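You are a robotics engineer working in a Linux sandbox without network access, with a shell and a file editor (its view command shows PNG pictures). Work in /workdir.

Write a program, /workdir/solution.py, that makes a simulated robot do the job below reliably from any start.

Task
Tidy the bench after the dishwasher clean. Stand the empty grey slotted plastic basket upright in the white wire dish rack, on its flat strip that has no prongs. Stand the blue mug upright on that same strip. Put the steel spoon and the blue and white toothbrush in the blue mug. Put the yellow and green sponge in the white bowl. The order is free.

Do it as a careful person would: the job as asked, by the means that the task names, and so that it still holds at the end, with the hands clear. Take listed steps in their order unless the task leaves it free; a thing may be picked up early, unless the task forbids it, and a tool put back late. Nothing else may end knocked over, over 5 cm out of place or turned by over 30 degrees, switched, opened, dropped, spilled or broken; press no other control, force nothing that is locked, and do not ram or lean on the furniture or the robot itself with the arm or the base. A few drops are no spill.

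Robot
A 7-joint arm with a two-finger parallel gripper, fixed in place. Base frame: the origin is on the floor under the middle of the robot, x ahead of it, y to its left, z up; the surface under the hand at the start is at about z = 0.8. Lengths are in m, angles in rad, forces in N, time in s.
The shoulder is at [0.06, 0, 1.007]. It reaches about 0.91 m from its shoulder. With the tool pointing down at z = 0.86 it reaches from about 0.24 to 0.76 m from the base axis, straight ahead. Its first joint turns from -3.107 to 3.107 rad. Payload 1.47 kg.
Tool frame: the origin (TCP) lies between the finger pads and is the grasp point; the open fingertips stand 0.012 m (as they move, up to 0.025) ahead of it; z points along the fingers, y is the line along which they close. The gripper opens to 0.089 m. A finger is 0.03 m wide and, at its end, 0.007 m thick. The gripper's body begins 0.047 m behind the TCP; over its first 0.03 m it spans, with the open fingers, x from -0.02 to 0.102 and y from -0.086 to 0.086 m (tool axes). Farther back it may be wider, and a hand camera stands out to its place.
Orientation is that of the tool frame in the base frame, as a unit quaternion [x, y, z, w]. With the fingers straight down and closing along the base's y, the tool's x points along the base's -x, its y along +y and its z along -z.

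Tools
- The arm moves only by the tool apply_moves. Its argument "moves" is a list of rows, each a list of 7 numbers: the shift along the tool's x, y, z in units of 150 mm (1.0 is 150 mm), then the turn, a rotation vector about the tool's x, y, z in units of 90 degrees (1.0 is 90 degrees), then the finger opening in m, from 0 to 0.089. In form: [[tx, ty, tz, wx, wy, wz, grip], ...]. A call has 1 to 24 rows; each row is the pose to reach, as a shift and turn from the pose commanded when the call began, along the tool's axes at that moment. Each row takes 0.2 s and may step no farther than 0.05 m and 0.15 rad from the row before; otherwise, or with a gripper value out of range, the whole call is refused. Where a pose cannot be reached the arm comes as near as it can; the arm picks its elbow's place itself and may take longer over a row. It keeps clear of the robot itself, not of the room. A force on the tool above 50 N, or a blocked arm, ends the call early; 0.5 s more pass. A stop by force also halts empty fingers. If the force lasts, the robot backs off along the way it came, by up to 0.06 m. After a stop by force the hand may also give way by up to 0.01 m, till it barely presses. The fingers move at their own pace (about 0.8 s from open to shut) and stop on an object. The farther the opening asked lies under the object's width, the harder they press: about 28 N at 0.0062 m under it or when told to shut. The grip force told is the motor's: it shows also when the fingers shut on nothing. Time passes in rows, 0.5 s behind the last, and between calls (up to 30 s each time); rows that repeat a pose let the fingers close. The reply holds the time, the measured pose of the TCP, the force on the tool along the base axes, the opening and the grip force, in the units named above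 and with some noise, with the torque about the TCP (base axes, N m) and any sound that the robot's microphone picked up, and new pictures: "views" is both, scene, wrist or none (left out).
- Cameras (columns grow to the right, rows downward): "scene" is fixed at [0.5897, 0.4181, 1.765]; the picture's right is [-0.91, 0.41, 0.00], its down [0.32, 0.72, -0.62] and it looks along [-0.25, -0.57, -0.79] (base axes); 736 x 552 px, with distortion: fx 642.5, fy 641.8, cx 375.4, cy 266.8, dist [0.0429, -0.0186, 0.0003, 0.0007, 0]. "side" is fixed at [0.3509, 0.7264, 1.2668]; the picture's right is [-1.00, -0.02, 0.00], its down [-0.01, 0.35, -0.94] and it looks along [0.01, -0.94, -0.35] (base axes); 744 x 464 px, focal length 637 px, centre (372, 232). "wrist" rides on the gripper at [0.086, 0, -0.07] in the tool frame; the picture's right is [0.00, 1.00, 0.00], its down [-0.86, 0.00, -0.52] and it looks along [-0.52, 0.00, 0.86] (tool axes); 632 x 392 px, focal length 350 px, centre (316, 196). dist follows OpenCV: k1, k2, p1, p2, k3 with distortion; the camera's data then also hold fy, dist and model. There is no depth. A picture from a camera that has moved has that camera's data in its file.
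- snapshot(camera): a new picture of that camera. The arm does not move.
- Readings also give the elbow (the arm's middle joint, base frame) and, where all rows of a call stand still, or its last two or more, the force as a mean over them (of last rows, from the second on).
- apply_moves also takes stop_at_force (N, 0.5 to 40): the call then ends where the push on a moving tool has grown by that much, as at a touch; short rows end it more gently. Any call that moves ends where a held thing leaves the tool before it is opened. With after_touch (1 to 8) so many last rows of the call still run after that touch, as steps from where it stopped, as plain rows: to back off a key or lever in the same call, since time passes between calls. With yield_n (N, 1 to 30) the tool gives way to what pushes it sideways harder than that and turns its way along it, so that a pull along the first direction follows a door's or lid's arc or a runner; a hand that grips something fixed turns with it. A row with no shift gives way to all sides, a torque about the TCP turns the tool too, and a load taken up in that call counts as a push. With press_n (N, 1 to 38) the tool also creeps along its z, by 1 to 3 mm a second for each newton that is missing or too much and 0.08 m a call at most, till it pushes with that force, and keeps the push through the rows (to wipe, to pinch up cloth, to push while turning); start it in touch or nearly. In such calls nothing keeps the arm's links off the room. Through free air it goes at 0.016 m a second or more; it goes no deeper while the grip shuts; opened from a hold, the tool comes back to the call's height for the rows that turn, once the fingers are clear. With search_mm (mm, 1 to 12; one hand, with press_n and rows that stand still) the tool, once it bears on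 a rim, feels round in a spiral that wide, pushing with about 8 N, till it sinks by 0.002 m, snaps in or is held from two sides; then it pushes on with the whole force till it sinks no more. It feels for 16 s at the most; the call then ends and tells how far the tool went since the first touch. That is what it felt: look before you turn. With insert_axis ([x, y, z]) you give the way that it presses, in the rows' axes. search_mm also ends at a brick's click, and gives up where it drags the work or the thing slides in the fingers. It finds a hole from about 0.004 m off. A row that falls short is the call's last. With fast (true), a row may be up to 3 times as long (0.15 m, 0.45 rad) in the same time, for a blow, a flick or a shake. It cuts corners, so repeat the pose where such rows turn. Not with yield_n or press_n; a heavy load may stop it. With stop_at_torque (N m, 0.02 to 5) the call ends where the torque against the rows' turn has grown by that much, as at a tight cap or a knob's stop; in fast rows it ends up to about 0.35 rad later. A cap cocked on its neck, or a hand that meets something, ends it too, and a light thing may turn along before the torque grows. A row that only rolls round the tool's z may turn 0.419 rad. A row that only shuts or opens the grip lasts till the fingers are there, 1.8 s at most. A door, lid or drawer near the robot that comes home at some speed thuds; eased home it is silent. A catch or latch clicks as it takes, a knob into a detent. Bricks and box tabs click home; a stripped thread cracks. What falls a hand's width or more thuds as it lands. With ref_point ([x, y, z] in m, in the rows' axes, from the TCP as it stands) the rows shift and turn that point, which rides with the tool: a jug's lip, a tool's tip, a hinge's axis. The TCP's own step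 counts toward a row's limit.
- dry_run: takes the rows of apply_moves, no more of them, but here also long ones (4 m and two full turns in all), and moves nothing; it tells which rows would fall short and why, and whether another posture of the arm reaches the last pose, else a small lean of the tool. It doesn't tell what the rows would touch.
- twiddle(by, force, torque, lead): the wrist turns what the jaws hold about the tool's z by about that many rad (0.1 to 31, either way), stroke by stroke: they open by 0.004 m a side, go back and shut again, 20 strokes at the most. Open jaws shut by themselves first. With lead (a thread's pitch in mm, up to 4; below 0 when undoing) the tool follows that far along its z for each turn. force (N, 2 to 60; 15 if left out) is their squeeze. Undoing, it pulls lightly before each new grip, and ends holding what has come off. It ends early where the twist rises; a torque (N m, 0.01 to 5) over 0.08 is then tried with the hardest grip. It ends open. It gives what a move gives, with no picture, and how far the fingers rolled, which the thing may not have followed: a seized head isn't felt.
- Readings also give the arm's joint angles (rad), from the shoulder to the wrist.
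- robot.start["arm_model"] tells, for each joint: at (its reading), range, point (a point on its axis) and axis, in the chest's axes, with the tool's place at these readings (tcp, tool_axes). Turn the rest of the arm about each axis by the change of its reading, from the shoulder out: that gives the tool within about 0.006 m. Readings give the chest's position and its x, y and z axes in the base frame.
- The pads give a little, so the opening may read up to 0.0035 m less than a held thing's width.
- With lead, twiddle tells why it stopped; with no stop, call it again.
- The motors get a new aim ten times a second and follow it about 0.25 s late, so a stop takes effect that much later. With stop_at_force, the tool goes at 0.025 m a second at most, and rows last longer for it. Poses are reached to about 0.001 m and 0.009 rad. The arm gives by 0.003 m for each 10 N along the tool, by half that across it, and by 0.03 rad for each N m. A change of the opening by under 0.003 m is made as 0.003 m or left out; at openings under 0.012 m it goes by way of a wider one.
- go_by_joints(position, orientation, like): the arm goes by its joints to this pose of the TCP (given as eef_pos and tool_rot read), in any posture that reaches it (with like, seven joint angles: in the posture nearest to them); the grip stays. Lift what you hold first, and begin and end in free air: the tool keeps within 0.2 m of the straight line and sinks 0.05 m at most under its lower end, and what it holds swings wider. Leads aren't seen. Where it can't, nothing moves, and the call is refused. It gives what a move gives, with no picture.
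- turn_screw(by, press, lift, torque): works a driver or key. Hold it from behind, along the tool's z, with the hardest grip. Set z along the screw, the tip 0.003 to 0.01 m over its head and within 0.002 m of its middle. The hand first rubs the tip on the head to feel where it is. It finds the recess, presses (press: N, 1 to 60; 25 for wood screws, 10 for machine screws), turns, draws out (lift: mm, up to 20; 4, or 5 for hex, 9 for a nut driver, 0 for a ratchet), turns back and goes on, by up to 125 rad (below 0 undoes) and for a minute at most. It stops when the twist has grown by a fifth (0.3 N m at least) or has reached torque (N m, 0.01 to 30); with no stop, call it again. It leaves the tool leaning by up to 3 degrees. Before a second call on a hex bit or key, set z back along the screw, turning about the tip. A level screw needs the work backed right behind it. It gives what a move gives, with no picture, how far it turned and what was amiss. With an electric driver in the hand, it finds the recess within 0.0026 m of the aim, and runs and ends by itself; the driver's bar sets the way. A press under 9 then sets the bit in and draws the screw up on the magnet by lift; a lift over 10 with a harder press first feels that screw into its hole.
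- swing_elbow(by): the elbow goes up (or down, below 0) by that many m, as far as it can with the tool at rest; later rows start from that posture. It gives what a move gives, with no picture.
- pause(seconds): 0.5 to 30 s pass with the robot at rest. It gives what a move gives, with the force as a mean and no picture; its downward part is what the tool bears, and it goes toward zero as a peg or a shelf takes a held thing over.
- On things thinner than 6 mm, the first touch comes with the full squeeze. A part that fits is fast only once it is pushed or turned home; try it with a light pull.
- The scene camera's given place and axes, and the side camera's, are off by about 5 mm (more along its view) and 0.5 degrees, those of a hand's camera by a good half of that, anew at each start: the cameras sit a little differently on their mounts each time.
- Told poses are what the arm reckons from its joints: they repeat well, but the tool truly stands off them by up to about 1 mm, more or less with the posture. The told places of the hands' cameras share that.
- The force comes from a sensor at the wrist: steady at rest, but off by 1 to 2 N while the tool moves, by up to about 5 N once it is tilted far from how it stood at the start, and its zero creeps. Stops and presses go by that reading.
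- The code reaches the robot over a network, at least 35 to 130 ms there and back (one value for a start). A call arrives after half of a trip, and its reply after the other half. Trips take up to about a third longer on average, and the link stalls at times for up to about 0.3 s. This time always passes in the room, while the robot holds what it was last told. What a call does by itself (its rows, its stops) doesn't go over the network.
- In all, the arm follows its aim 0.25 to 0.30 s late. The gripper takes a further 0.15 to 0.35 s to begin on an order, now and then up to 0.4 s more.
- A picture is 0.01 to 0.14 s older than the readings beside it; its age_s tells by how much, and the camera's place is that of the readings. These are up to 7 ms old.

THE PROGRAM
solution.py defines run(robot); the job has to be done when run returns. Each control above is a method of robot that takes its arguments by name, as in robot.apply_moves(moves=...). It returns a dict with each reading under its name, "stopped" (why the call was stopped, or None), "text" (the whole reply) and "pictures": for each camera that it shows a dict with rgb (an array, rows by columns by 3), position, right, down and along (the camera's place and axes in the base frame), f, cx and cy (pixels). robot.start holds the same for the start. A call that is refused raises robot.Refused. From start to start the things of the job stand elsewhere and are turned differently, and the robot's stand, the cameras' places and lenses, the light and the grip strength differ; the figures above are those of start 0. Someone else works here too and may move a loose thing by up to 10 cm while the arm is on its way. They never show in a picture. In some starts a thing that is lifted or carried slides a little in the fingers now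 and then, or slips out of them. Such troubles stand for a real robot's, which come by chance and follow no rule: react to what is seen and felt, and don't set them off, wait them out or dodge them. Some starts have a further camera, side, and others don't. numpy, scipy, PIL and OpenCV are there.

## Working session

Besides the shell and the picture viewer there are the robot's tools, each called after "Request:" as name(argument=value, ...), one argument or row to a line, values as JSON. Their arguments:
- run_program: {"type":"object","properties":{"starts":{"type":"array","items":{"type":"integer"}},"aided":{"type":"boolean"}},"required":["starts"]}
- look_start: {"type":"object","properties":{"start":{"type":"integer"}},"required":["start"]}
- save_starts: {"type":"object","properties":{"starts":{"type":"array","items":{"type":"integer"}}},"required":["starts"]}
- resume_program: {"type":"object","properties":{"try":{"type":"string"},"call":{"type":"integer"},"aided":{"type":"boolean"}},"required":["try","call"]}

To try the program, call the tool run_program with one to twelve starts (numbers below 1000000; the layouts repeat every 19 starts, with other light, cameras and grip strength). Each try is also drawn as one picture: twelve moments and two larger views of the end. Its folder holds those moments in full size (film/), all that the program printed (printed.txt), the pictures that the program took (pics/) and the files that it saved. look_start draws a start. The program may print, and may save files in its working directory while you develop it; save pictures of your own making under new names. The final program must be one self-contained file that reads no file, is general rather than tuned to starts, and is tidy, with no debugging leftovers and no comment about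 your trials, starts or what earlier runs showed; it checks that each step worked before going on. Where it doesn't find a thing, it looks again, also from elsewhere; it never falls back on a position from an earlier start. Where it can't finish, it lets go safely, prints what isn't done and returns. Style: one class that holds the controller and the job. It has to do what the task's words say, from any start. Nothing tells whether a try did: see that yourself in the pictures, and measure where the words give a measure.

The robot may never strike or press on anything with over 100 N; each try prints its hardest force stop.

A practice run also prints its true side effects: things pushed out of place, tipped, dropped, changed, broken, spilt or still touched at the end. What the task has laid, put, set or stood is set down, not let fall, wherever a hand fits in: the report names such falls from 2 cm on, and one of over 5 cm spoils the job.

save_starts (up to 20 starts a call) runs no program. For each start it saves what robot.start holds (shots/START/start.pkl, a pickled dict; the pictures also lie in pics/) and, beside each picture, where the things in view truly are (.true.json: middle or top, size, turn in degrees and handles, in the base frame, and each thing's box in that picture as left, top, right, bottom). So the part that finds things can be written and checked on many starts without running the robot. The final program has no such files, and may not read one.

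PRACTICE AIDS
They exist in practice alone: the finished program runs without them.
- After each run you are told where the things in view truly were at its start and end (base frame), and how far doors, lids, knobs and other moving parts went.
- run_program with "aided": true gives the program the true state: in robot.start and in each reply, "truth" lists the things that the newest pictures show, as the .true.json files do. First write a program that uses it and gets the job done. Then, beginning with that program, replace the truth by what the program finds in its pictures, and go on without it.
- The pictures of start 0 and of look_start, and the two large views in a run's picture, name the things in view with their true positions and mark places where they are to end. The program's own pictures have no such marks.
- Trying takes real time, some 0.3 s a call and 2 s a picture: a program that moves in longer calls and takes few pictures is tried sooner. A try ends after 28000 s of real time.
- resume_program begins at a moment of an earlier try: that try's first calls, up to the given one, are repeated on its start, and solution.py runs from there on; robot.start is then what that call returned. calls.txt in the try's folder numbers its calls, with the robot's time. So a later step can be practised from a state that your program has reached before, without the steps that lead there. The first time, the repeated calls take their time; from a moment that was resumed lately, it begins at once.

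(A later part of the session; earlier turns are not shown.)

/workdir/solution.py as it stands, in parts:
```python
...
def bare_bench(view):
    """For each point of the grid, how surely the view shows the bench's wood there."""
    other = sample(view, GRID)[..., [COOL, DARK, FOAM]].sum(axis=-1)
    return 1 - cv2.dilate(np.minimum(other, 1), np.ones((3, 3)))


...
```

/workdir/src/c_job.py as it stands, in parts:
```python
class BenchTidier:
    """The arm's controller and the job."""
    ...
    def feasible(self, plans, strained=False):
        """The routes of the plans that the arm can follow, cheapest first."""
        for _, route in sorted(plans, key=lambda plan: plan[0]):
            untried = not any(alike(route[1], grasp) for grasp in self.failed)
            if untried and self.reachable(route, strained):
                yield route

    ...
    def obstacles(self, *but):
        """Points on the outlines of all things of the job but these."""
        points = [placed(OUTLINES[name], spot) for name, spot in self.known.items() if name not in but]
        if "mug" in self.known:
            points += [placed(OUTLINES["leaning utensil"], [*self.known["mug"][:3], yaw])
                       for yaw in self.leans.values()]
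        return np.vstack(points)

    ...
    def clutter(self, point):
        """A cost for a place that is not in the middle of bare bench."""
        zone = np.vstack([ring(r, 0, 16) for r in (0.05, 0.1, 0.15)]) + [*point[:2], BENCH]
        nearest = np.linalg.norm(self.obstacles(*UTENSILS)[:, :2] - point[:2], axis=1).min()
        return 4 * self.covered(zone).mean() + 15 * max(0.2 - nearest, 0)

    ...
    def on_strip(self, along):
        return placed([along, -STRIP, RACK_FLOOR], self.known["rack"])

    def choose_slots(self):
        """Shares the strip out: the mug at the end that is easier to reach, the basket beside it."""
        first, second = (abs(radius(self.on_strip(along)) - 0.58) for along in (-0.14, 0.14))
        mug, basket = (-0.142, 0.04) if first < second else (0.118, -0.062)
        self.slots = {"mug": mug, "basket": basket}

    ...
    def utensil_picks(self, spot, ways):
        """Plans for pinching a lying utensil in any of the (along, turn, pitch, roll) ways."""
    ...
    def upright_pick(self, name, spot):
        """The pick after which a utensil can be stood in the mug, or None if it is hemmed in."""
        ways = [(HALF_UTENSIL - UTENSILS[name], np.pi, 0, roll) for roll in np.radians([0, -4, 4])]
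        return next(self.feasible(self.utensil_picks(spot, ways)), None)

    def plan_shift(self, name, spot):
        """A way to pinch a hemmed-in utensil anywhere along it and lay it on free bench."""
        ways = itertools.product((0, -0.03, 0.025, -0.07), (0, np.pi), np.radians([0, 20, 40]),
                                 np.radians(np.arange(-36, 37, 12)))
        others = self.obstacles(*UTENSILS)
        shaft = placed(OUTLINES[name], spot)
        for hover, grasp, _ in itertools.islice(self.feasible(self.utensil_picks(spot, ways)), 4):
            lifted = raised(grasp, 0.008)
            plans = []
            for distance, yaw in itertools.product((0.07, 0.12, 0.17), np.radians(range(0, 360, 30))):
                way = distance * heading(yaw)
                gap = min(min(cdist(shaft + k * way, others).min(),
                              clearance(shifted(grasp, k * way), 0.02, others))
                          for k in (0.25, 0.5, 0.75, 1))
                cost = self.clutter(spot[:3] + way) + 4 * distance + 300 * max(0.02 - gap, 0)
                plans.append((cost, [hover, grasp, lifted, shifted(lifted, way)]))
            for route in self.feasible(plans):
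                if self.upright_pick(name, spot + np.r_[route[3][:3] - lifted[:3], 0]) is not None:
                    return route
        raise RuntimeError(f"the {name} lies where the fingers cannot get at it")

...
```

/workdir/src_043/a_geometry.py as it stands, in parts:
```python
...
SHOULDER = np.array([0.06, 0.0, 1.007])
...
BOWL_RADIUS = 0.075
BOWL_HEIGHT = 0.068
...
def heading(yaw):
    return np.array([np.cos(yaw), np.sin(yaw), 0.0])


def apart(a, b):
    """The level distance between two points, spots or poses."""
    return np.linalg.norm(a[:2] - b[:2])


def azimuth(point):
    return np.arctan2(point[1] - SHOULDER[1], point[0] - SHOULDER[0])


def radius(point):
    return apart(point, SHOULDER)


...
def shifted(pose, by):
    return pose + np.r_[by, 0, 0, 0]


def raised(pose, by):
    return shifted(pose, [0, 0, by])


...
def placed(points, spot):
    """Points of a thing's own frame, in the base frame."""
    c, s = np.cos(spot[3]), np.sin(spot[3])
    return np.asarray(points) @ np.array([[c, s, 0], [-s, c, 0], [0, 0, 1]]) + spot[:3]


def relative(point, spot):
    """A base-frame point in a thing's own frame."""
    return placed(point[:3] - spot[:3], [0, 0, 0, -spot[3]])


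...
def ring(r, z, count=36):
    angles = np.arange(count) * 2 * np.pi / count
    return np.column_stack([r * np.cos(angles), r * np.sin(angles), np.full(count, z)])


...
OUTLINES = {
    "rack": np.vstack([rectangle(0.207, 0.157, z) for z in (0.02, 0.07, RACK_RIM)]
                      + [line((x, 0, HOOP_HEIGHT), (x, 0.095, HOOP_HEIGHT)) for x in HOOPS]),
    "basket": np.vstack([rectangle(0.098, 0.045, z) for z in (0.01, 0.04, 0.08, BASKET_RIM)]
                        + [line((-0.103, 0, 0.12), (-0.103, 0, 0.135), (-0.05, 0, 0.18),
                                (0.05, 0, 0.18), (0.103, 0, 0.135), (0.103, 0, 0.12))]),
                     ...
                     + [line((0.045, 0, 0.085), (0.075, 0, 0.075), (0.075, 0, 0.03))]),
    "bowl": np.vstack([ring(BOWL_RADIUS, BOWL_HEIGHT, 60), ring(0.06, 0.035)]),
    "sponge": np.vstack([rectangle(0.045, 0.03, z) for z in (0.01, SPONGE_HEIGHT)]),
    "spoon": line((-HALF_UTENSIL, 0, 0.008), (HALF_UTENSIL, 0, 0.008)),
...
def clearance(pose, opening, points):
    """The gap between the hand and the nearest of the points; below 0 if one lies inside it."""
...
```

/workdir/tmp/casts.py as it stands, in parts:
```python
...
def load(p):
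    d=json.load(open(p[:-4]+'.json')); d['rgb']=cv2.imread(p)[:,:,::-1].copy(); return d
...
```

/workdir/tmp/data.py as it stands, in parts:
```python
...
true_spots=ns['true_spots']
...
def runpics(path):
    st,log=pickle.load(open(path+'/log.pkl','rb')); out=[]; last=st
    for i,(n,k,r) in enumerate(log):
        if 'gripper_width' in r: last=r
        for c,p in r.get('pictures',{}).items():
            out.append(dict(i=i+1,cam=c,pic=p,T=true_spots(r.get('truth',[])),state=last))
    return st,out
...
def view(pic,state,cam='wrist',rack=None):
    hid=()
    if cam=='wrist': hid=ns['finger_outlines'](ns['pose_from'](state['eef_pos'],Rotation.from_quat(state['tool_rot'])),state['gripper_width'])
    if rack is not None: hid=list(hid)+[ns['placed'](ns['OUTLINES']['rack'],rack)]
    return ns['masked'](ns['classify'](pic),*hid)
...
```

```bash
cd /workdir && cat src/b_vision.py; cat src/y_spoon.py; cat build.sh final.sh
```

```text
# ---- Finding things: a picture becomes a view, which holds maps of colour classes. Each thing is
# ---- a template of points in space that should (weight over 0) or should not show a class.

COOL, PALE, GREY, DARK, BLUE, FOAM, LIGHT, SEEN = range(8)
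DOUBT = 0.3                     # what every class counts at a point that the view does not show
GRID_STEP = 0.01
GRID = WORKSPACE + GRID_STEP * np.dstack([*np.mgrid[-80:81, -80:81], np.zeros((161, 161))])


def ramp(values, low, high):
    return np.clip((values - low) / (high - low), 0, 1)


def project(picture, points):
    """The pixel positions of base-frame points; those behind the camera land far outside."""
    camera = np.array([picture["right"], picture["down"], picture["along"]])
    local = (points - picture["position"]) @ camera.T
    flat = np.clip(local[..., :2] / np.maximum(local[..., 2:], 1e-4), -1.3, 1.3)
    if "dist" in picture:
        square = (flat ** 2).sum(axis=-1, keepdims=True)
        flat = flat * (1 + picture["dist"][0] * square + picture["dist"][1] * square ** 2)
    focal = [picture["f"], picture.get("fy", picture["f"])]
    return (flat * focal + [picture["cx"] - 0.5, picture["cy"] - 0.5]).astype(np.float32)


def classify(picture):
    """The picture with its class maps, judged against the colour of the bench's wood."""
    rgb = cv2.GaussianBlur(picture["rgb"].astype(np.float32), (0, 0), 0.7)
    logs = np.log(rgb / max(np.percentile(rgb, 90), 1) + 0.02)
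    red, green, blue = logs.transpose(2, 0, 1)
    warmth, greenness, light = red - blue, green - (red + blue) / 2, logs.mean(axis=2)
    # Whatever a camera's exposure and colour cast, the wood is the warmest of the large bright areas.
    lit = (abs(greenness - 0.04) < 0.16) & (light > -1)
    warmest = np.percentile(np.where(lit, warmth, -1), 96)
    wood = lit & (abs(warmth - warmest) < 0.18)
    for values in (warmth, greenness, light):
        values -= np.median(values[wood]) if wood.any() else 0
    cool = ramp(-warmth, 0.08, 0.25)
    bluish = ramp(-warmth, 0.45, 0.75)
    foam = ramp(greenness, 0.07, 0.18) * ramp(warmth, -1.0, -0.8) * ramp(green - red, -0.45, -0.3)
    plain = cool * (1 - bluish) * (1 - foam)
    pale = plain * ramp(light, -0.9, 0.1)
    grey = plain * ramp(light, -1.7, -1.3) * ramp(-light, -0.2, 0.1)
    foam *= ramp(-greenness, -0.56, -0.45)      # green plastic is more vivid than a scourer
    maps = np.dstack([cool, pale, grey, ramp(-light, 0.4, 0.8),
                      bluish * ramp(-greenness, -0.25, -0.15), foam, light, np.ones_like(cool)])
    return dict(picture, maps=maps.astype(np.float32))


def masked(view, *hidden):
    """The view without what lies behind the outline of each set of points."""
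    maps = view["maps"].copy()
    for points in hidden:
        seen = np.ones(maps.shape[:2], np.uint8)
        cv2.fillConvexPoly(seen, cv2.convexHull(project(view, points).astype(np.int32)), 0)
        maps[seen == 0] = 0
    return dict(view, maps=maps)


def finger_outlines(pose, opening):
    """The corners of each finger, for masking it out of the hand camera's picture."""
    half, tip = opening / 2, fingertip(opening) + 0.002
    profile = [(half - 0.002, tip), (half + 0.011, tip), (half - 0.002, -0.045), (half + 0.026, -0.045)]
    return [carried([(x, side * y, z) for x in (-0.017, 0.017) for y, z in profile], pose)
            for side in (1, -1)]


def sample(view, points, blur=0.0):
    """The class maps at a 2-D array of points."""
    maps = view["maps"]
    if blur:
        distance = np.linalg.norm(np.median(points, axis=(0, 1)) - view["position"])
        maps = cv2.GaussianBlur(maps, (0, 0), blur * view["f"] / distance)
    shown = cv2.remap(maps, project(view, points), None, cv2.INTER_LINEAR)
    return shown + DOUBT * (1 - shown[..., SEEN:])


def bare_bench(view):
    """For each point of the grid, how surely the view shows the bench's wood there."""
    other = sample(view, GRID)[..., [COOL, DARK, FOAM]].sum(axis=-1)
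    return 1 - cv2.dilate(np.minimum(other, 1), np.ones((3, 3)))


def template(*parts):
    """Joins parts (class, weight, points) into arrays; a part's points share its weight."""
    kinds = [np.full(len(points), kind) for kind, _, points in parts]
    weights = [np.full(len(points), weight / len(points)) for _, weight, points in parts]
    return np.concatenate(kinds), np.concatenate(weights), np.vstack([part[2] for part in parts])


def ridge(kind, weight, points, across):
    """The parts for a thin line of a class that has none of that class to either side."""
    return (kind, weight, points), (kind, -weight, beside(points, across))


def rack_template():
    def wires(ends):
        return np.vstack([line(a, b, step=0.025) for a, b in ends])

    frames = [(0.205, 0.156, 0.121), (0.203, 0.153, 0.075), (0.2, 0.15, 0.022)]
    lengthwise = [(side * y, z) for _, y, z in frames for side in (1, -1)]
    lengthwise += [(y, 0.019) for y in (0.099, -0.003, -0.087)]
    floor = wires(((x, -0.14, 0.023), (x, 0.14, 0.023)) for x in CROSS_WIRES)
    hoops = wires(((x, 0.02, HOOP_HEIGHT), (x, 0.075, HOOP_HEIGHT)) for x in HOOPS)
    rails = wires(((-0.18, y, z), (0.18, y, z)) for y, z in lengthwise)
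    ends = wires(((side * x, -0.13, z), (side * x, 0.13, z)) for x, _, z in frames for side in (1, -1))
    return template(*ridge(PALE, 0.4, floor, (0.008, 0, 0)), *ridge(PALE, 0.25, hoops, (0.008, 0, 0)),
                    *ridge(PALE, 0.6, rails, (0, 0.008, 0)), *ridge(PALE, 0.45, ends, (0.008, 0, 0)))


def basket_template():
    handle = line((-0.1, 0, 0.13), (-0.05, 0, BASKET_HANDLE), (0.05, 0, BASKET_HANDLE), (0.1, 0, 0.13))
    walls = np.vstack([line((x, y, BASKET_RIM), (x, 2.5 * y, BASKET_RIM), step=0.005)
                       for x in (-0.097, -0.033, 0.033, 0.097) for y in (-0.015, 0.015)])
    return template((GREY, 0.35, rectangle(0.07, 0.02, 0.0, 0.012)),
                    (COOL, 0.35, rectangle(0.095, 0.041, BASKET_RIM)),
                    (COOL, -0.35, rectangle(0.106, 0.052, BASKET_RIM)),
                    (COOL, -0.2, rectangle(0.115, 0.065, 0.0, 0.012)),
                    (GREY, 0.15, handle), *ridge(PALE, 0.35, handle, (0, 0.011, 0)),
                    *ridge(PALE, 0.35, walls, (0.007, 0, 0)))


def fallen_basket_template():
    def arch(inset):
        side = np.array([(0.099 - inset, 0, 0.12), (0.099 - inset, 0, 0.132 - inset / 2),
                         (0.05 - inset / 2, 0, BASKET_HANDLE - inset)])
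        return toppled(line(*side, *side[::-1] * [-1, 1, 1], step=0.005))

    return template((GREY, 0.25, rectangle(0.07, 0.03, BASKET_WIDTH)),
                    (COOL, 0.4, rectangle(0.095, 0.05, BASKET_WIDTH)),
                    (COOL, -0.4, rectangle(0.104, 0.06, BASKET_WIDTH)),
                    (GREY, 0.45, arch(0)), (COOL, -0.4, arch(0.011)), (COOL, -0.2, arch(-0.011)))


def mug_template():
    handle = line((0.048, 0, 0.076), (0.062, 0, 0.074), (0.071, 0, 0.06), (0.07, 0, 0.045), step=0.005)
    lip, outside = ring(0.0363, MUG_HEIGHT), ring(0.047, MUG_HEIGHT)
    inside = ring(0.018, MUG_HEIGHT, 18)
    return template((BLUE, 0.8, ring(0.0395, MUG_HEIGHT - 0.001)), (BLUE, -0.8, ring(0.031, MUG_HEIGHT)),
                    (COOL, 0.35, lip), (PALE, 0.3, lip), (DARK, -0.3, lip),
                    (COOL, -0.3, outside), (PALE, -0.15, outside),
                    (PALE, -0.25, inside), (DARK, 0.15, inside),
                    *ridge(BLUE, 0.2, handle, (0, 0.014, 0)))


def spoon_template():
    handle = line((-0.088, 0, 0.003), (0.025, 0, 0.012), step=0.005)
    scoop = ring(1, 0, 24) * [0.026, 0.014, 0] + [0.062, 0, 0.01]
    around = ring(1, 0, 24) * [0.038, 0.026, 0] + [0.062, 0, 0.01]
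    return template(*ridge(COOL, 0.55, handle, (0, 0.011, 0)), (BLUE, -1, np.vstack([handle, scoop])),
                    (COOL, 0.45, scoop), (COOL, -0.4, around),
                    (COOL, -0.05, line((-0.107, 0, 0.003), (-0.099, 0, 0.003))))


def toothbrush_template():
    band = line((0.004, 0, 0.008), (0.066, 0, 0.008), step=0.004)
    neck = line((-0.088, 0, 0.008), (-0.008, 0, 0.008), step=0.005)
    tail = line((0.076, 0, 0.008), (0.086, 0, 0.008), step=0.004)
    return template(*ridge(BLUE, 0.55, band, (0, 0.012, 0)), *ridge(PALE, 0.45, neck, (0, 0.01, 0)),
                    (BLUE, -0.4, neck), (BLUE, -0.1, tail), (PALE, 0.05, tail))


def bowl_template():
    return template((PALE, 0.7, ring(0.07, BOWL_HEIGHT)), (PALE, 0.3, ring(0.06, BOWL_HEIGHT)),
                    (PALE, -0.7, ring(0.081, BOWL_HEIGHT)), (PALE, -0.3, ring(0.095, BOWL_HEIGHT)))


def sponge_template():
    outlines = ((0.7, 0.04, 0.026), (0.3, 0.025, 0.012), (-0.6, 0.052, 0.037), (-0.5, 0.065, 0.05))
    return template(*((FOAM, weight, rectangle(x, y, 0.02)) for weight, x, y in outlines))


TEMPLATES = {"rack": rack_template(), "basket": basket_template(), "mug": mug_template(),
             "spoon": spoon_template(), "toothbrush": toothbrush_template(),
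             "bowl": bowl_template(), "sponge": sponge_template(),
             "fallen basket": fallen_basket_template()}
SURE = {"rack": 0.65, "basket": 0.66, "mug": 0.62, "spoon": 0.66, "toothbrush": 0.72,
        "bowl": 0.52, "sponge": 0.6, "fallen basket": 0.56}     # the score at which a match is believed
SYMMETRY = {"basket": 2, "sponge": 2, "bowl": 360}      # how often a thing looks the same in a turn


def match(name, view, spots):
    """How well the view shows the thing at each of the spots: near 1 is best, 0 is not at all."""
    kinds, weights, points = TEMPLATES[name]
    shown = sample(view, np.array([placed(points, spot) for spot in spots]))
    return shown[:, np.arange(len(kinds)), kinds] @ weights


def turn_between(name, a, b):
    """The smallest turn that makes a thing at spot a look as it does at spot b."""
    fold = SYMMETRY.get(name, 1)
    return wrap(fold * (b[3] - a[3])) / fold


def best_of(matches):
    return max(matches, key=lambda entry: entry[0])


def refine(name, view, spot):
    """The best match near a spot, as (score, spot). For the rack the height is fitted too."""
    reach = np.abs(TEMPLATES[name][2][:, :2]).max()
    rises = (0, -1.5, 1.5) if name == "rack" else (0,)
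    moves = np.array(list(itertools.product((0, -1, 1), (0, -1, 1), rises, (0, -1 / reach, 1 / reach))))
    for size in (0.004, 0.004, 0.003, 0.002, 0.002, 0.001, 0.001, 0.0005):
        spots = spot + size * moves
        score, spot = best_of(zip(match(name, view, spots), spots))
    return score, spot


def search(name, view, centre, span):
    """The few best matches within span of the centre and at its height, each as (score, spot)."""
    kinds, weights, points = TEMPLATES[name]
    cell = 0.004 if span < 0.5 else 0.005
    reach = np.linalg.norm(points[:, :2], axis=1).max()
    inner, rim = int(span / cell), int(reach / cell) + 1
    ticks = cell * np.arange(-inner - rim, inner + rim + 1)
    grid = centre + np.dstack([*np.meshgrid(ticks, ticks, indexing="ij"), np.zeros((len(ticks),) * 2)])
    levels = np.round(points[:, 2], 2)
    planes = {z: sample(view, grid + [0, 0, z], blur=cell / 2).transpose(2, 0, 1).copy()
              for z in set(levels)}
    size = 2 * inner + 1
    found = []
    for yaw in np.arange(0, 2 * np.pi / SYMMETRY.get(name, 1), 2 * cell / reach):
        offsets = np.round(placed(points, [0, 0, 0, yaw])[:, :2] / cell).astype(int) + rim
        scores = np.zeros((size, size), np.float32)
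        for (i, j), z, kind, weight in zip(offsets, levels, kinds, weights):
            cv2.scaleAdd(planes[z][kind, i:i + size, j:j + size], weight, scores, scores)
        for _ in range(2):
            _, score, _, (j, i) = cv2.minMaxLoc(scores)
            found.append((score, np.r_[grid[i + rim, j + rim], yaw]))
            cv2.circle(scores, (j, i), 5, -1, -1)
    distinct = []
    for _, spot in sorted(found, key=lambda entry: -entry[0]):
        if all(apart(spot, other) > span / 8 or abs(turn_between(name, spot, other)) > 0.4
               for other in distinct):
            distinct.append(spot)
    return [refine(name, view, spot) for spot in distinct[:6]]


def toothbrush_seat(view, pose):
    """How far the held toothbrush has slid and swung, from its blue band between the fingers."""
    middle = int(view["cx"])
    rows = np.arange(int(1.4 * view["cy"]), len(view["maps"]))
    blue = (view["maps"][rows, middle - 20:middle + 20, BLUE] > 0.5).sum(axis=1) >= 8
    band = UTENSILS["toothbrush"] - HALF_UTENSIL + np.array([0, 0.07])
    fits = []
    for slide, swing in itertools.product(np.arange(-0.01, 0.04, 0.002), np.arange(0.05, 0.8, 0.02)):
        ends = carried([lower_end(length + slide, swing) for length in band], pose)
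        top, bottom = np.sort(project(view, ends)[:, 1])
        wrong = (blue != ((rows > top) & (rows < bottom))).sum()
        fits.append((wrong + 100 * abs(slide) + 10 * swing, slide, swing))
    return min(fits)[1:]



class Aided(Aided):
    """Practice only: lets the utensil go on purpose just short of the rack, until it stands propped."""
    drops = 0
    stage = True
    def move(self, *goals, step=0.03):
        if self.holding in UTENSILS and len(goals) > 3 and self.stage:
            name = self.holding
            rng = np.random.default_rng(int(self.robot.start['pictures']['scene']['rgb'].sum()) + self.drops)
            self.drops += 1
            mug = self.known['mug']
            poses = along_route([self.here(), *goals, at_height(np.r_[mug[:3], goals[-1][3:]], goals[-1][2])], 0.02, 0.12)
            gap = rng.uniform(0.02, 0.09)
            out = lambda p: (np.abs(relative(carried([0, 0, PINCH], p), self.known['rack'])[:2]) - [0.207, 0.157]).max()
            k = next(i for i, p in enumerate(poses) if p[4] > 1.3 and out(p) < gap)
            for a in range(0, k - 3, 24): self.send(poses[a:min(a + 24, k - 3)])
            self.holding = None; self.opening = 0.02
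            self.send(poses[max(k - 3, 0):k + 1]); self.state = self.robot.pause(seconds=1)
            self.robot.snapshot(camera='scene')
            t = [t for t in self.robot.log[-1][2]['truth'] if NAMES.get(t['name']) == name]
            self.note('DROPPED', name, round(gap, 3), t and (t[0]['centre'], t[0].get('tilt'), relative(np.array(t[0]['centre']), self.known['rack']).round(3)))
            if not t or t[0]['centre'][2] > .815 or self.drops >= 7: self.stage = False
            pose = self.here(); self.known[name] = np.r_[pose[:2], self.support(name, pose), self.known[name][3]]
            raise RuntimeError(f'the {name} slipped from the fingers')
        super().move(*goals, step=step)
    seen = ()
    def ensure(self, name, check, step):
        if name in ('sponge', 'toothbrush') or name in self.seen: return None
        self.seen += (name,)
        r = super().ensure(name, check, step)
        if name == 'spoon' and r and 'nowhere' not in r: r = super().ensure(name, check, step)
        return r
cat src/a_geometry.py src/b_vision.py src/c_job.py src/z_aided.py > solution.py
cat src/a_geometry.py src/b_vision.py src/c_job.py > solution.py
```

```bash
cd /workdir && ls runs/049_start17 && cat runs/049_start17/debug.txt | cut -c1-260 | tail -80; cat src/z_aided.py
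```

```text
calls.txt
debug.txt
film
film.png
log.pkl
pics
printed.txt
solution.py
[179 t=331] match spoon 0.13 0.98 [ 0.5   -0.162  0.8    2.042] err 4mm 0deg z=1.10
[182 t=334] match spoon 0.13 0.98 [ 0.501 -0.162  0.8    2.037] err 3mm -0deg z=1.10
[186 t=340] match spoon 0.13 0.86 [ 0.498 -0.157  0.8    2.037] err 6mm -0deg z=0.95
[187 t=344] feel None False [-0.001 -0.    -0.001] [-0.1, -0.1, -0.1] 0.0324
[188 t=344] match spoon 0.13 0.75 [ 0.498 -0.155  0.8    2.056] err 7mm 1deg z=0.87
[189 t=347] feel None False [ 0.001 -0.    -0.001] [0.1, 0.1, -0.1] 0.0324
[190 t=349] feel None True [0.    0.    0.007] [0.1, 0.1, 0.5] 0.0324
[191 t=351] grip spoon 0.0108 27.6
[195 t=359] DROPPED spoon 0.034 ([0.581, -0.266, 0.809], 4, array([-0.257,  0.092,  0.009]))
[195 t=359] TROUBLE the spoon slipped from the fingers | None [ 0.461 -0.273  1.095 -1.443  1.399 -0.024]
[203 t=372] match mug 0.13 1.11 [ 0.405 -0.383  0.824  5.203] err 4mm 2deg z=1.10
[206 t=374] match mug 0.13 1.11 [ 0.406 -0.383  0.824  5.189] err 4mm 1deg z=1.10
[209 t=377] match spoon 0.13 0.98 [ 0.577 -0.269  0.8    3.056] err 5mm 0deg z=1.10
[212 t=381] match spoon 0.13 0.98 [ 0.579 -0.269  0.8    3.061] err 4mm 0deg z=1.10
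[215 t=385] match spoon 0.13 0.78 [ 0.573 -0.272  0.8    3.061] err 10mm 0deg z=0.95
[216 t=389] feel None False [ 0.    -0.001 -0.001] [0.3, 0.0, 0.2] 0.0321
[217 t=389] match spoon 0.13 0.72 [ 0.575 -0.27   0.8    3.023] err 7mm -2deg z=0.88
[218 t=390] feel None True [0.001 0.009 0.035] [0.4, 0.5, 0.1] 0.0321
[218 t=390] TROUBLE the hand met something on its way to the spoon | stopped in row 4: the force on the tool changed by as much as was asked; the commanded pose now lies on the row's line, as far along as the tool got [ 0.55  -0.257  0.87  -0.085 -0.003 -0.213
[225 t=400] match mug 0.13 1.10 [ 0.406 -0.383  0.824  5.21 ] err 4mm 3deg z=1.10
[228 t=403] match spoon 0.13 0.98 [ 0.578 -0.269  0.8    3.065] err 5mm 1deg z=1.10
[231 t=410] match spoon 0.13 0.98 [ 0.581 -0.265  0.8    3.061] err 1mm 0deg z=0.95
[232 t=414] feel None False [-0.     0.001 -0.001] [0.1, 0.0, -0.1] 0.0324
[233 t=414] match spoon 0.13 0.98 [ 0.581 -0.263  0.8    3.028] err 3mm -2deg z=0.88
[234 t=417] feel None False [0.001 0.002 0.001] [0.6, 3.2, 1.2] 0.0321
[235 t=418] feel None True [0.    0.001 0.013] [-0.1, 2.8, -0.2] 0.0321
[237 t=421] feel None True [ 0.    -0.001  0.013] [0.1, -0.2, 1.2] 0.018
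[238 t=423] grip spoon 0.0072 27.5
[241 t=429] TROUBLE the spoon slipped from the fingers | None [ 0.523 -0.199  0.846  3.061 -0.003  0.212]
[250 t=444] match mug 0.13 1.10 [ 0.406 -0.383  0.824  5.224] err 4mm 3deg z=1.10
[253 t=447] match spoon 0.13 0.98 [ 0.543 -0.196  0.8    2.981] err 4mm -1deg z=1.10
[256 t=452] match spoon 0.13 0.96 [ 0.543 -0.196  0.8    2.995] err 4mm -0deg z=0.94
[257 t=456] feel None False [-0. -0.  0.] [0.4, 0.1, 0.1] 0.0321
[258 t=456] match spoon 0.13 0.90 [ 0.541 -0.196  0.8    3.   ] err 6mm -0deg z=0.88
[259 t=458] feel None False [-0.     0.001 -0.001] [0.1, 0.2, 0.2] 0.0321
[260 t=460] feel None True [ 0.    -0.     0.007] [-0.1, 0.1, 0.5] 0.0321
[261 t=462] grip spoon 0.0108 27.9
[265 t=470] DROPPED spoon 0.044 ([0.593, -0.243, 0.809], 17, array([-0.28 ,  0.104,  0.009]))
[265 t=470] TROUBLE the spoon slipped from the fingers | None [ 0.452 -0.278  1.084  0.264  1.396 -0.013]
[273 t=482] match mug 0.13 1.12 [ 0.405 -0.383  0.824  5.203] err 4mm 2deg z=1.10
[276 t=485] match spoon 0.13 0.92 [ 0.591 -0.247  0.8    2.986] err 5mm -4deg z=1.10
[279 t=489] match spoon 0.13 0.97 [ 0.59  -0.247  0.8    2.995] err 5mm -3deg z=1.10
[282 t=493] match spoon 0.13 0.79 [ 0.588 -0.247  0.8    3.009] err 7mm -3deg z=0.94
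[283 t=497] feel None False [ 0.     0.001 -0.001] [0.5, 0.1, -0.1] 0.0315
[284 t=497] match spoon 0.13 0.74 [ 0.59  -0.247  0.8    2.995] err 5mm -3deg z=0.88
[285 t=500] feel None False [0.    0.001 0.001] [0.3, 0.3, 0.8] 0.0315
[286 t=501] feel None True [0.    0.001 0.012] [0.4, -0.1, 0.4] 0.0315
[287 t=503] grip spoon 0.0063 27.0
[290 t=512] feel spoon False [ 0.001  0.001 -0.   ] [-0.4, -1.0, -1.7] 0.0033
[291 t=513] feel spoon False [ 0. -0.  0.] [0.1, -0.4, -1.2] 0.0033
[292 t=515] feel spoon True [-0.001 -0.     0.003] [0.2, -0.4, 0.7] 0.0027
[292 t=515] release spoon [ 0.642 -0.094  0.836 -0.133  0.365 -0.006]
[298 t=524] match spoon 0.13 0.65 [ 0.657 -0.114  0.8    3.056] err 5mm 0deg z=1.10
[299 t=524] match spoon 0.7 0.44 [1.072 0.598 0.8   1.383] err 819mm -96deg z=1.10
[300 t=524] match spoon 0.7 0.61 [ 0.664 -0.12   0.8    3.019] err 11mm -2deg z=1.10
[303 t=526] match spoon 0.13 0.67 [ 0.656 -0.113  0.8    3.047] err 5mm -0deg z=1.10
[303 t=526] TROUBLE the spoon is hemmed in | None [ 0.625 -0.114  1.1   -0.194  0.54  -0.005]
[311 t=536] match mug 0.13 1.10 [ 0.406 -0.383  0.824  5.224] err 4mm 3deg z=1.10
[314 t=540] match spoon 0.13 0.68 [ 0.657 -0.113  0.8    3.051] err 5mm -0deg z=1.10
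[317 t=544] match spoon 0.13 0.68 [ 0.66  -0.113  0.8    2.981] err 3mm -4deg z=0.94
[318 t=548] feel None False [-0. -0.  0.] [0.2, -0.3, -0.2] 0.0321
[319 t=548] match spoon 0.13 0.63 [ 0.658 -0.114  0.8    2.981] err 4mm -4deg z=0.88
[320 t=551] feel None False [ 0. -0. -0.] [0.2, 0.0, -0.4] 0.0321
[321 t=553] feel None True [-0.     0.     0.007] [-0.1, -0.2, 0.2] 0.0321
[322 t=555] grip spoon 0.0069 28.0
[325 t=562] feel spoon False [ 0.001 -0.001 -0.   ] [0.1, -1.1, -2.0] 0.0069
[326 t=563] feel spoon False [-0.001  0.    -0.   ] [0.0, -0.8, -2.1] 0.0069
[327 t=564] feel spoon False [ 0.001 -0.     0.003] [0.1, 0.1, 2.1] 0.0069
[327 t=564] release spoon [ 0.69  -0.006  0.83  -0.159  0.371  0.003]
[333 t=573] match spoon 0.13 0.48 [ 0.678 -0.007  0.8    6.065] err 31mm 176deg z=1.10
[334 t=573] match spoon 0.7 0.44 [0.551 0.224 0.8   1.187] err 281mm -104deg z=1.10
[335 t=573] match spoon 0.7 0.50 [ 0.949 -0.211  0.8    5.598] err 314mm 149deg z=1.10
[338 t=577] match spoon 0.3 0.41 [0.705 0.031 0.8   2.439] err 40mm -32deg z=1.16
[342 t=582] match spoon 0.3 0.44 [0.701 0.357 0.8   0.075] err 366mm -168deg z=1.16
[346 t=588] match spoon 0.3 0.46 [ 0.221 -0.343  0.8    1.664] err 591mm -77deg z=1.16
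[351 t=598] match spoon 0.3 0.43 [0.637 0.368 0.8   3.037] err 384mm 2deg z=1.16
[355 t=604] match spoon 0.3 0.45 [ 0.296 -0.159  0.8    3.005] err 439mm 0deg z=1.16
[359 t=609] match spoon 0.3 0.44 [ 0.335 -0.162  0.8    2.925] err 404mm -4deg z=1.16
[363 t=614] match spoon 0.3 0.45 [ 0.331 -0.165  0.8    3.042] err 409mm 2deg z=1.16
[367 t=621] match spoon 0.3 0.43 [0.224 0.133 0.8   4.621] err 505mm 93deg z=1.16

import pickle
NAMES = {'cutlery basket': 'basket', 'drainer': 'rack', 'used mug': 'mug', 'spoon': 'spoon', 'toothbrush': 'toothbrush', 'sponge': 'sponge', 'used cereal bowl': 'bowl'}
def true_spots(things):
    out = {}
    for t in things:
        n = NAMES.get(t['name'])
        if not n: continue
        if n == 'sponge':
            c = np.array(t['corners']); e = max((c[1] - c[0])[:2], (c[2] - c[1])[:2], key=np.linalg.norm)
            out[n] = np.r_[t['centre'][:2], t['centre'][2] - .016, np.arctan2(e[1], e[0]) % np.pi]; continue
        y = np.radians(t['yaw'])
        if n == 'rack': out[n] = np.r_[(np.array(t['top']) + STRIP * heading(y + np.pi / 2))[:2], .8, y]; continue
        p = np.r_[t['centre'][:2], max(t['foot_top_z'][0], .8)]
        if n == 'mug': p -= .019 * heading(y)
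        if n == 'basket': y += np.pi / 2
        if n == 'toothbrush': y += np.pi; p[2] = .8
        out[n] = np.r_[p, y]
    return out
class Aided(BenchTidier):
    """Logs only; the truth is never used to act."""
    def note(self, *a):
        print(f'[{len(self.robot.log)} t={self.state["time"]:.0f}]', *a)
    def recover(self):
        self.note('TROUBLE', sys.exc_info()[1], '|', self.state.get('stopped'), self.here().round(3)); self.robot.snapshot(camera='scene')
        super().recover()
    def locate(self, name, view, centre, span):
        found = [super().locate(name, view, centre, span)]
        last = self.robot.log[-1][2] if self.robot.log else self.robot.start
        t = true_spots(last.get('truth') or []).get(name)
        e = '' if t is None else f'err {apart(t, found[0][1])*1000:.0f}mm {np.degrees(turn_between(name, t, found[0][1])):.0f}deg'
        self.note('match', name, span, f'{found[0][0]:.2f}', found[0][1].round(3), e, f'z={self.here()[2]:.2f}')
        return found[0]
    def grip(self, *a):
        try: super().grip(*a)
        finally: self.note('grip', a[0], self.state['gripper_width'], self.state['grip_force'])
    def feel(self, goal, **k):
        t = super().feel(goal, **k)
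        self.note('feel', self.holding, t, (self.here() - goal)[:3].round(4), self.state['wrist_force'], self.state['gripper_width'])
        return t
    def seat(self, name, pinched):
        if name == 'spoon': self.robot.snapshot(camera='wrist')
        r = super().seat(name, pinched)
        last = next(x[2] for x in self.robot.log[::-1] if x[2].get('truth'))
        t = [t for t in last['truth'] if NAMES.get(t['name']) == name]
        self.note('seat', name, f'{r[0]*1000:.0f}mm {np.degrees(r[1]):.0f}deg', 'true', t and ((np.array(t[0]['centre']) - self.here()[:3]) @ axes(self.here()), t[0]['tilt']), self.state['gripper_width'])
        return r
    def release(self, o):
        if self.holding: self.note('release', self.holding, self.here().round(3))
        super().release(o)
class Logged:
    def __init__(self, robot):
        self.robot, self.start, self.Refused, self.log = robot, robot.start, robot.Refused, []
    def __getattr__(self, name):
        def call(**k):
            r = getattr(self.robot, name)(**k)
            self.log.append((name, k, {a: b for a, b in r.items() if a != 'text'}))
            return r
        return call
import sys
def run(robot):
    sys.stdout = open('debug.txt', 'w', buffering=1)
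    np.set_printoptions(precision=3, suppress=True)
    robot = Logged(robot)
    try: Aided(robot).tidy()
    finally: pickle.dump((robot.start, robot.log), open('log.pkl', 'wb'))
```

```bash
cd /workdir && cat tmp/data.py; cat tmp/plantest2.py; python3 - <<'E'
import pickle
s,log=pickle.load(open('runs/049_start17/log.pkl','rb'))
for t in s['truth']: print(t['name'],t.get('centre'),t.get('yaw'),t.get('size'))
E
```

```text
import sys,glob,json,pickle,os
sys.path.insert(0,'/workdir'); sys.path.insert(0,'/workdir/tmp')
import numpy as np, cv2
ns={}
exec(open('/workdir/src/a_geometry.py').read(),ns)
src=open('/workdir/src/z_aided.py').read()
exec(src[:src.index('class Aided')],ns)
true_spots=ns['true_spots']
def start(s):
    d=pickle.load(open(f'/workdir/shots/{s}/start.pkl','rb'))
    T=true_spots([t for f in glob.glob(f'/workdir/shots/{s}/pics/*.true.json') for t in json.load(open(f))['things']])
    return d,T
def runpics(path):
    st,log=pickle.load(open(path+'/log.pkl','rb')); out=[]; last=st
    for i,(n,k,r) in enumerate(log):
        if 'gripper_width' in r: last=r
        for c,p in r.get('pictures',{}).items():
            out.append(dict(i=i+1,cam=c,pic=p,T=true_spots(r.get('truth',[])),state=last))
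    return st,out
exec(open('/workdir/src/b_vision.py').read(),ns)
from scipy.spatial.transform import Rotation
def view(pic,state,cam='wrist',rack=None):
    hid=()
    if cam=='wrist': hid=ns['finger_outlines'](ns['pose_from'](state['eef_pos'],Rotation.from_quat(state['tool_rot'])),state['gripper_width'])
    if rack is not None: hid=list(hid)+[ns['placed'](ns['OUTLINES']['rack'],rack)]
    return ns['masked'](ns['classify'](pic),*hid)
SYM={'basket':2,'sponge':2,'bowl':1000}
def err(n,s,t):
    k=SYM.get(n,1); return np.linalg.norm(s[:2]-t[:2])*1000, abs(np.degrees(ns['wrap']((s[3]-t[3])*k)/k))
def draw(v,n,spot,im=None):
    if im is None: im=v['rgb'][:,:,::-1].copy()
    k,w,P=ns['TEMPLATES'][n]
    for (x,y),ww in zip(ns['project'](v,ns['placed'](P,spot)),w): cv2.circle(im,(int(round(x)),int(round(y))),1,(0,255,0) if ww>0 else (0,0,255),-1)
    return im
# planning under measurement noise and nudges; checks the raising against the true clutter
import sys,glob,json,pickle,time
sys.path.insert(0,'/workdir'); sys.path.insert(0,'/workdir/tmp')
from solution import *
from multiprocessing import Pool
import data
class R: pass
def one(d):
    st,pics=data.runpics(d); s=int(d.split('start')[1])
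    rng=np.random.default_rng(s+int(sys.argv[2])); out=[]
    r=R(); r.start=st
    things=[t for f in glob.glob(f'shots/{s%19}/pics/*.true.json') for t in json.load(open(f))['things']]
    T=true_spots(things)
    other={t['name']:t for t in things if t['name'] not in NAMES and 'centre' in t and .8<t['centre'][2]<1.0 and 'size' in t and max(t['size'][:2])<.3}
    j=BenchTidier(r); bare=j.bare
    for p in pics[:22]: bare=np.maximum(bare,bare_bench(data.view(p['pic'],p['state'],p['cam'])))
    for trial in range(int(sys.argv[3])):
        j=BenchTidier(r); j.bare=bare; j.view=j.overview
        j.known={n:v+np.r_[rng.normal(0,.003,2),0,rng.normal(0,.01)] for n,v in T.items()}
        who='-'
        if trial:
            for _ in range(50):
                who=rng.choice(['basket','mug','sponge','spoon','toothbrush','bowl'])
                c=j.known[who]+np.r_[rng.uniform(.04,.1)*heading(rng.uniform(0,7)),rng.uniform(-.4,.4)]
                pts=placed(OUTLINES[who],c)
                if cdist(pts[:,:2],j.obstacles(who)[:,:2]).min()>.01 and relative(c,T['rack'])[1]>-.24 and all(apart(c,np.array(t['centre']))>.11 for t in other.values()): j.known[who]=c; break
        j.choose_slots()
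        for n,f in [('basket',j.plan_basket),('mug',j.plan_mug),('sponge',j.plan_sponge),('spoon',lambda p:j.plan_utensil('spoon',p)),('toothbrush',lambda p:j.plan_utensil('toothbrush',p))]:
            try:
                if n in UTENSILS and j.upright_pick(n,j.known[n]) is None:
                    route=j.plan_shift(n,j.known[n]); j.known[n]=j.known[n]+np.r_[route[3][:3]-route[2][:3],0]; out.append(f'shift:{n[:2]}({who[:3]})')
                route=f(j.known[n])
                if n=='basket': j.known[n]=np.r_[j.on_strip(j.slots[n]),j.known['rack'][3]]
                elif n=='mug': j.known[n]=np.r_[j.on_strip(j.slots[n]),j.known[n][3]+route[-1][3]-route[1][3]]
                elif n=='sponge': j.known[n]=j.known['bowl']+[0,0,.025,0]
                else:
                    shaft=line((-UTENSILS[n],0,TIP),(.06,0,TIP),step=.02)
                    path=[p for a,b in zip(route[2:],route[3:-2]) for p in between(a,b,.02,.2)]
                    sw=np.vstack([shaft@axes(p).T+p[:3] for p in path])
                    for k,t in other.items():
                        c=np.array(t['centre']); top=2*c[2]-.8
                        g=np.hypot(np.maximum(np.linalg.norm(sw[:,:2]-c[:2],axis=1)-.035,0),np.maximum(sw[:,2]-top,0)).min()
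                        if g<.02: out.append(f'NEAR:{n[:2]}-{k}({who[:3]}){g*1000:.0f}')
                    j.known.pop(n); j.leans[n]=route[-1][3]
            except RuntimeError as e: out.append(f'FAIL:{n}({who},{j.known[n].round(2)}) {str(e)[:22]}')
    return s,out
if __name__=='__main__':
    ds={}
    for d in sorted(glob.glob(sys.argv[1])): ds[int(d.split('start')[1])%19]=d
    with Pool() as P:
        for s,out in P.imap(one,[ds[k] for k in sorted(ds)]): print(s%19,s,*out,flush=True)
cutlery basket [0.529, -0.152, 0.891] -95.0 [0.091, 0.21, 0.182]
drainer None -90.0 [0.38, 0.134]
used mug [0.296, -0.049, 0.847] -98.0 [0.116, 0.078, 0.095]
spoon [0.369, -0.216, 0.809] -4.0 [0.189, 0.039, 0.018]
toothbrush [0.296, -0.154, 0.808] -9.0 [0.19, 0.015, 0.017]
sponge [0.628, 0.037, 0.816] None None
used cereal bowl [0.72, -0.16, 0.834] -90.0 [0.15, 0.148, 0.068]
```

```bash
cd /workdir && python3 - <<'E'
p='src/a_geometry.py'; s=open(p).read()
old='''    "bowl": np.vstack([ring(BOWL_RADIUS, BOWL_HEIGHT, 60), ring(0.06, 0.035)]),
'''
new='''    "bowl": np.vstack([ring(BOWL_RADIUS, BOWL_HEIGHT, 60), ring(0.06, 0.035), ring(0.048, 0.015)]),
'''
assert old in s; open(p,'w').write(s.replace(old,new))
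p='src/c_job.py'; s=open(p).read()
old=s[s.index('        for hover, grasp, _ in itertools.islice(self.feasible(self.utensil_picks(spot, ways)), 4):'):s.index('            for route in self.feasible(plans):\n                if self.upright_pick')]
new='''        for hover, grasp, _ in itertools.islice(self.feasible(self.utensil_picks(spot, ways)), 12):
            lifted = raised(grasp, 0.008)
            plans = []
            for yaw in np.radians(range(0, 360, 30)):
                gap = np.inf
                for distance in np.arange(0.01, 0.18, 0.01):
                    way = distance * heading(yaw)
                    gap = min(gap, cdist(shaft + way, others).min(),
                              clearance(shifted(lifted, way), 0.02, others))
                    if gap < 0.004:
                        break
                    if distance > 0.065:
                        cost = self.clutter(spot[:3] + way) + 4 * distance + 300 * max(0.02 - gap, 0)
                        plans.append((cost, [hover, grasp, lifted, shifted(lifted, way)]))
'''
s=s.replace(old,new); open(p,'w').write(s)
E
sh final.sh
cat > tmp/shifttest.py <<'E'
# plan_shift for utensils dropped round the rack, old against new
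import sys,glob,json,pickle,time
sys.path.insert(0,'/workdir'); sys.path.insert(0,'/workdir/tmp')
import importlib
from multiprocessing import Pool
import data, numpy as np
import solution as S
from solution import *
class R: pass
def one(d):
    st,pics=data.runpics(d); s=int(d.split('start')[1])
    rng=np.random.default_rng(s); out=[]
    r=R(); r.start=st
    things=[t for f in glob.glob(f'shots/{s%19}/pics/*.true.json') for t in json.load(open(f))['things']]
    T=data.true_spots(things)
    j=BenchTidier(r); bare=j.bare
    for p in pics[:22]: bare=np.maximum(bare,bare_bench(data.view(p['pic'],p['state'],p['cam'])))
    for trial in range(int(sys.argv[2])):
        j=BenchTidier(r); j.bare=bare; j.view=j.overview
        j.known=dict(T); j.choose_slots()
        j.known['basket']=np.r_[j.on_strip(j.slots['basket']),T['rack'][3]]
        j.known['mug']=np.r_[j.on_strip(j.slots['mug']),0]
        j.known['sponge']=T['bowl']+[0,0,.025,0]
        for _ in range(1000):
            az=azimuth(j.known['mug'])+rng.uniform(-1,1); c=np.r_[(SHOULDER+rng.uniform(.3,.7)*heading(az))[:2],.8,rng.uniform(0,7)]
            pts=placed(OUTLINES['spoon'],c); rel=np.array([relative(p,T['rack']) for p in pts])
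            g=(np.abs(rel[:,:2])-[.207,.157]).max(1).min()
            if .005<g<.08 and relative(c,T['rack'])[1]>-.2 and cdist(pts[:,:2],j.obstacles('spoon','toothbrush','rack')[:,:2]).min()>.005 and apart(c,T['bowl'])>.09: break
        j.known['spoon']=c
        if j.upright_pick('spoon',c) is not None: out.append('.'); continue
        t=time.process_time()
        try:
            route=j.plan_shift('spoon',c); out.append(f's{time.process_time()-t:.0f}')
        except RuntimeError: out.append(f'F{time.process_time()-t:.0f}({g*100:.0f},{radius(c):.2f})')
    return s,out
if __name__=='__main__':
    ds={}
    for d in sorted(glob.glob(sys.argv[1])): ds[int(d.split('start')[1])%19]=d
    with Pool() as P:
        for s,out in P.imap(one,[ds[k] for k in sorted(ds)]): print(s%19,s,*out,flush=True)
E
nproc; ls runs/*/log.pkl | wc -l; time python3 tmp/shifttest.py "runs/04*_start*/" 8 2>&1 | tail -25
```

```text
2
156
Traceback (most recent call last):
  File "/workdir/tmp/shifttest.py", line 38, in <module>
    for d in sorted(glob.glob(sys.argv[1])): ds[int(d.split('start')[1])%19]=d
                                                ~~~^^^^^^^^^^^^^^^^^^^^^
ValueError: invalid literal for int() with base 10: '16/'
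real	0m1.382s
user	0m0.713s
sys	0m0.140s
```

```bash
cd /workdir && sed -i "s#for d in sorted(glob.glob(sys.argv\[1\])): ds#for d in sorted(os.path.dirname(f) for f in glob.glob(sys.argv[1])): ds#; s#^import importlib#import os#" tmp/shifttest.py && time timeout 560 python3 tmp/shifttest.py "runs/0[234]*_start*/log.pkl" 6 2>&1 | tail -25
```

```text
0 114 . s1 . s1 s1 .
1 115 . . . s1 . s1
2 2 . . s1 s1 . .
3 3 s1 . . . . .
4 99 s1 s1 . . . .
5 5 . . s0 s1 . .
6 101 . s1 s1 s0 . .
7 7 . s1 . . . .
8 103 s1 . s1 . . .
9 9 . . s1 s0 s1 .
10 105 s1 s0 . . s1 .
11 11 . . . . . .
12 12 s1 . s1 . s1 .
13 108 s1 . . . . .
14 14 s1 . . s1 s1 .
15 15 s0 . s1 s1 s1 s1
16 16 . . . s0 s1 .
17 17 s1 F0(5,0.67) s0 s0 s1 .
18 94 s0 F0(1,0.66) s1 . s1 .
real	0m24.993s
user	0m44.717s
sys	0m1.715s
```

```bash
cd /workdir && sh build.sh && cat src/y_spoon.py >> solution.py && python3 -c "import solution" && echo ok
```

```text
ok
```

Request:
run_program(
  starts=[17,18,15],
  aided=true,
)

```text
start 17: the program ran to its end; ended at 450 s after 251 calls; force stops 0; side effects: none; picture: runs/050_start17/film.png
truly, at the start (base frame, m): cutlery basket middle [0.529, -0.152, 0.891], turned -95.0 degrees; drainer top [0.407, -0.52, 0.824], turned -90.0 degrees; used mug middle [0.296, -0.049, 0.847], turned -98.0 degrees; spoon middle [0.369, -0.216, 0.809], turned -4.0 degrees; toothbrush middle [0.296, -0.154, 0.808], turned -9.0 degrees; sponge middle [0.628, 0.037, 0.816]; used cereal bowl middle [0.72, -0.16, 0.834], turned -90.0 degrees
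truly, at the end (base frame, m): cutlery basket middle [0.404, -0.565, 0.915], turned 180.0 degrees; drainer top [0.407, -0.52, 0.824], turned -90.0 degrees; used mug middle [0.414, -0.396, 0.872], turned -63.0 degrees; spoon middle [0.584, -0.307, 0.809], turned 165.0 degrees; toothbrush middle [0.296, -0.154, 0.808], turned -9.0 degrees; sponge middle [0.628, 0.037, 0.816]; used cereal bowl middle [0.72, -0.16, 0.834], turned -90.0 degrees; lid middle [0.87, -0.05, 1.027], turned -90.0 degrees; mug middle [0.83, -0.1, 1.427], turned -140.0 degrees
truly, parts that move: kitchen scale tare button slides from 0 (shut) to 2 (open) mm: -0 at the start, -0 to -0 on the way, -0 at the end; spray bottle trigger turns from 0 (shut) to 20 (open) degrees: -0 at the start, -0 to -0 on the way, -0 at the end; left bench drawer slides from 0 (shut) to 420 (open) mm: 0 at the start, 0 to 0 on the way, 0 at the end; right bench drawer slides from 0 (shut) to 420 (open) mm: 0 at the start, 0 to 0 on the way, 0 at the end

start 18: the program ran to its end; ended at 611 s after 350 calls; force stops 0; side effects: none; picture: runs/050_start18/film.png
truly, at the start (base frame, m): cutlery basket middle [0.529, -0.252, 0.891], turned -95.0 degrees; drainer top [0.407, -0.62, 0.824], turned -90.0 degrees; used mug middle [0.352, 0.038, 0.847], turned 55.0 degrees; spoon middle [0.369, -0.316, 0.809], turned -4.0 degrees; toothbrush middle [0.288, -0.123, 0.808], turned 14.0 degrees; sponge middle [0.581, -0.067, 0.816]; used cereal bowl middle [0.72, -0.26, 0.834], turned -90.0 degrees
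truly, at the end (base frame, m): cutlery basket middle [0.403, -0.663, 0.915], turned 180.0 degrees; drainer top [0.407, -0.62, 0.824], turned -90.0 degrees; used mug middle [0.416, -0.49, 0.871], turned -54.0 degrees; spoon middle [0.433, -0.474, 0.907], turned 178.0 degrees; toothbrush middle [0.288, -0.123, 0.808], turned 14.0 degrees; sponge middle [0.581, -0.067, 0.816]; used cereal bowl middle [0.72, -0.26, 0.834], turned -90.0 degrees; measuring cup middle [0.574, 0.107, 0.828], turned -125.0 degrees
truly, parts that move: kitchen scale tare button slides from 0 (shut) to 2 (open) mm: -0 at the start, -0 to -0 on the way, -0 at the end; spray bottle trigger turns from 0 (shut) to 20 (open) degrees: -0 at the start, -0 to -0 on the way, -0 at the end; left bench drawer slides from 0 (shut) to 420 (open) mm: 0 at the start, 0 to 0 on the way, 0 at the end; right bench drawer slides from 0 (shut) to 420 (open) mm: 0 at the start, 0 to 0 on the way, 0 at the end

start 15: the program ran to its end; ended at 588 s after 318 calls; force stops 0; side effects: soda spoon was dropped, not set down; picture: runs/050_start15/film.png
truly, at the start (base frame, m): cutlery basket middle [0.579, 0.148, 0.891], turned -95.0 degrees; drainer top [0.47, -0.228, 0.824], turned -86.0 degrees; used mug middle [0.435, 0.449, 0.847], turned 96.0 degrees; spoon middle [0.419, 0.084, 0.809], turned -4.0 degrees; toothbrush middle [0.29, 0.211, 0.808], turned -86.0 degrees; sponge middle [0.556, 0.332, 0.816]; used cereal bowl middle [0.77, 0.14, 0.834], turned -90.0 degrees; dish rack middle [0.553, -0.222, 0.863], turned -86.0 degrees
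truly, at the end (base frame, m): cutlery basket middle [0.463, -0.16, 0.915], turned -176.0 degrees; used mug middle [0.486, -0.329, 0.871], turned 58.0 degrees; spoon middle [0.503, -0.339, 0.907], turned -175.0 degrees; toothbrush middle [0.29, 0.211, 0.808], turned -86.0 degrees; sponge middle [0.556, 0.332, 0.816]; used cereal bowl middle [0.77, 0.14, 0.834], turned -90.0 degrees; dish rack middle [0.553, -0.222, 0.863], turned -86.0 degrees
truly, parts that move: kitchen scale tare button slides from 0 (shut) to 2 (open) mm: -0 at the start, -0 to -0 on the way, -0 at the end; spray bottle trigger turns from 0 (shut) to 20 (open) degrees: -0 at the start, -0 to -0 on the way, -0 at the end; left bench drawer slides from 0 (shut) to 420 (open) mm: 0 at the start, 0 to 0 on the way, 0 at the end; right bench drawer slides from 0 (shut) to 420 (open) mm: 0 at the start, 0 to 0 on the way, 0 at the end
```

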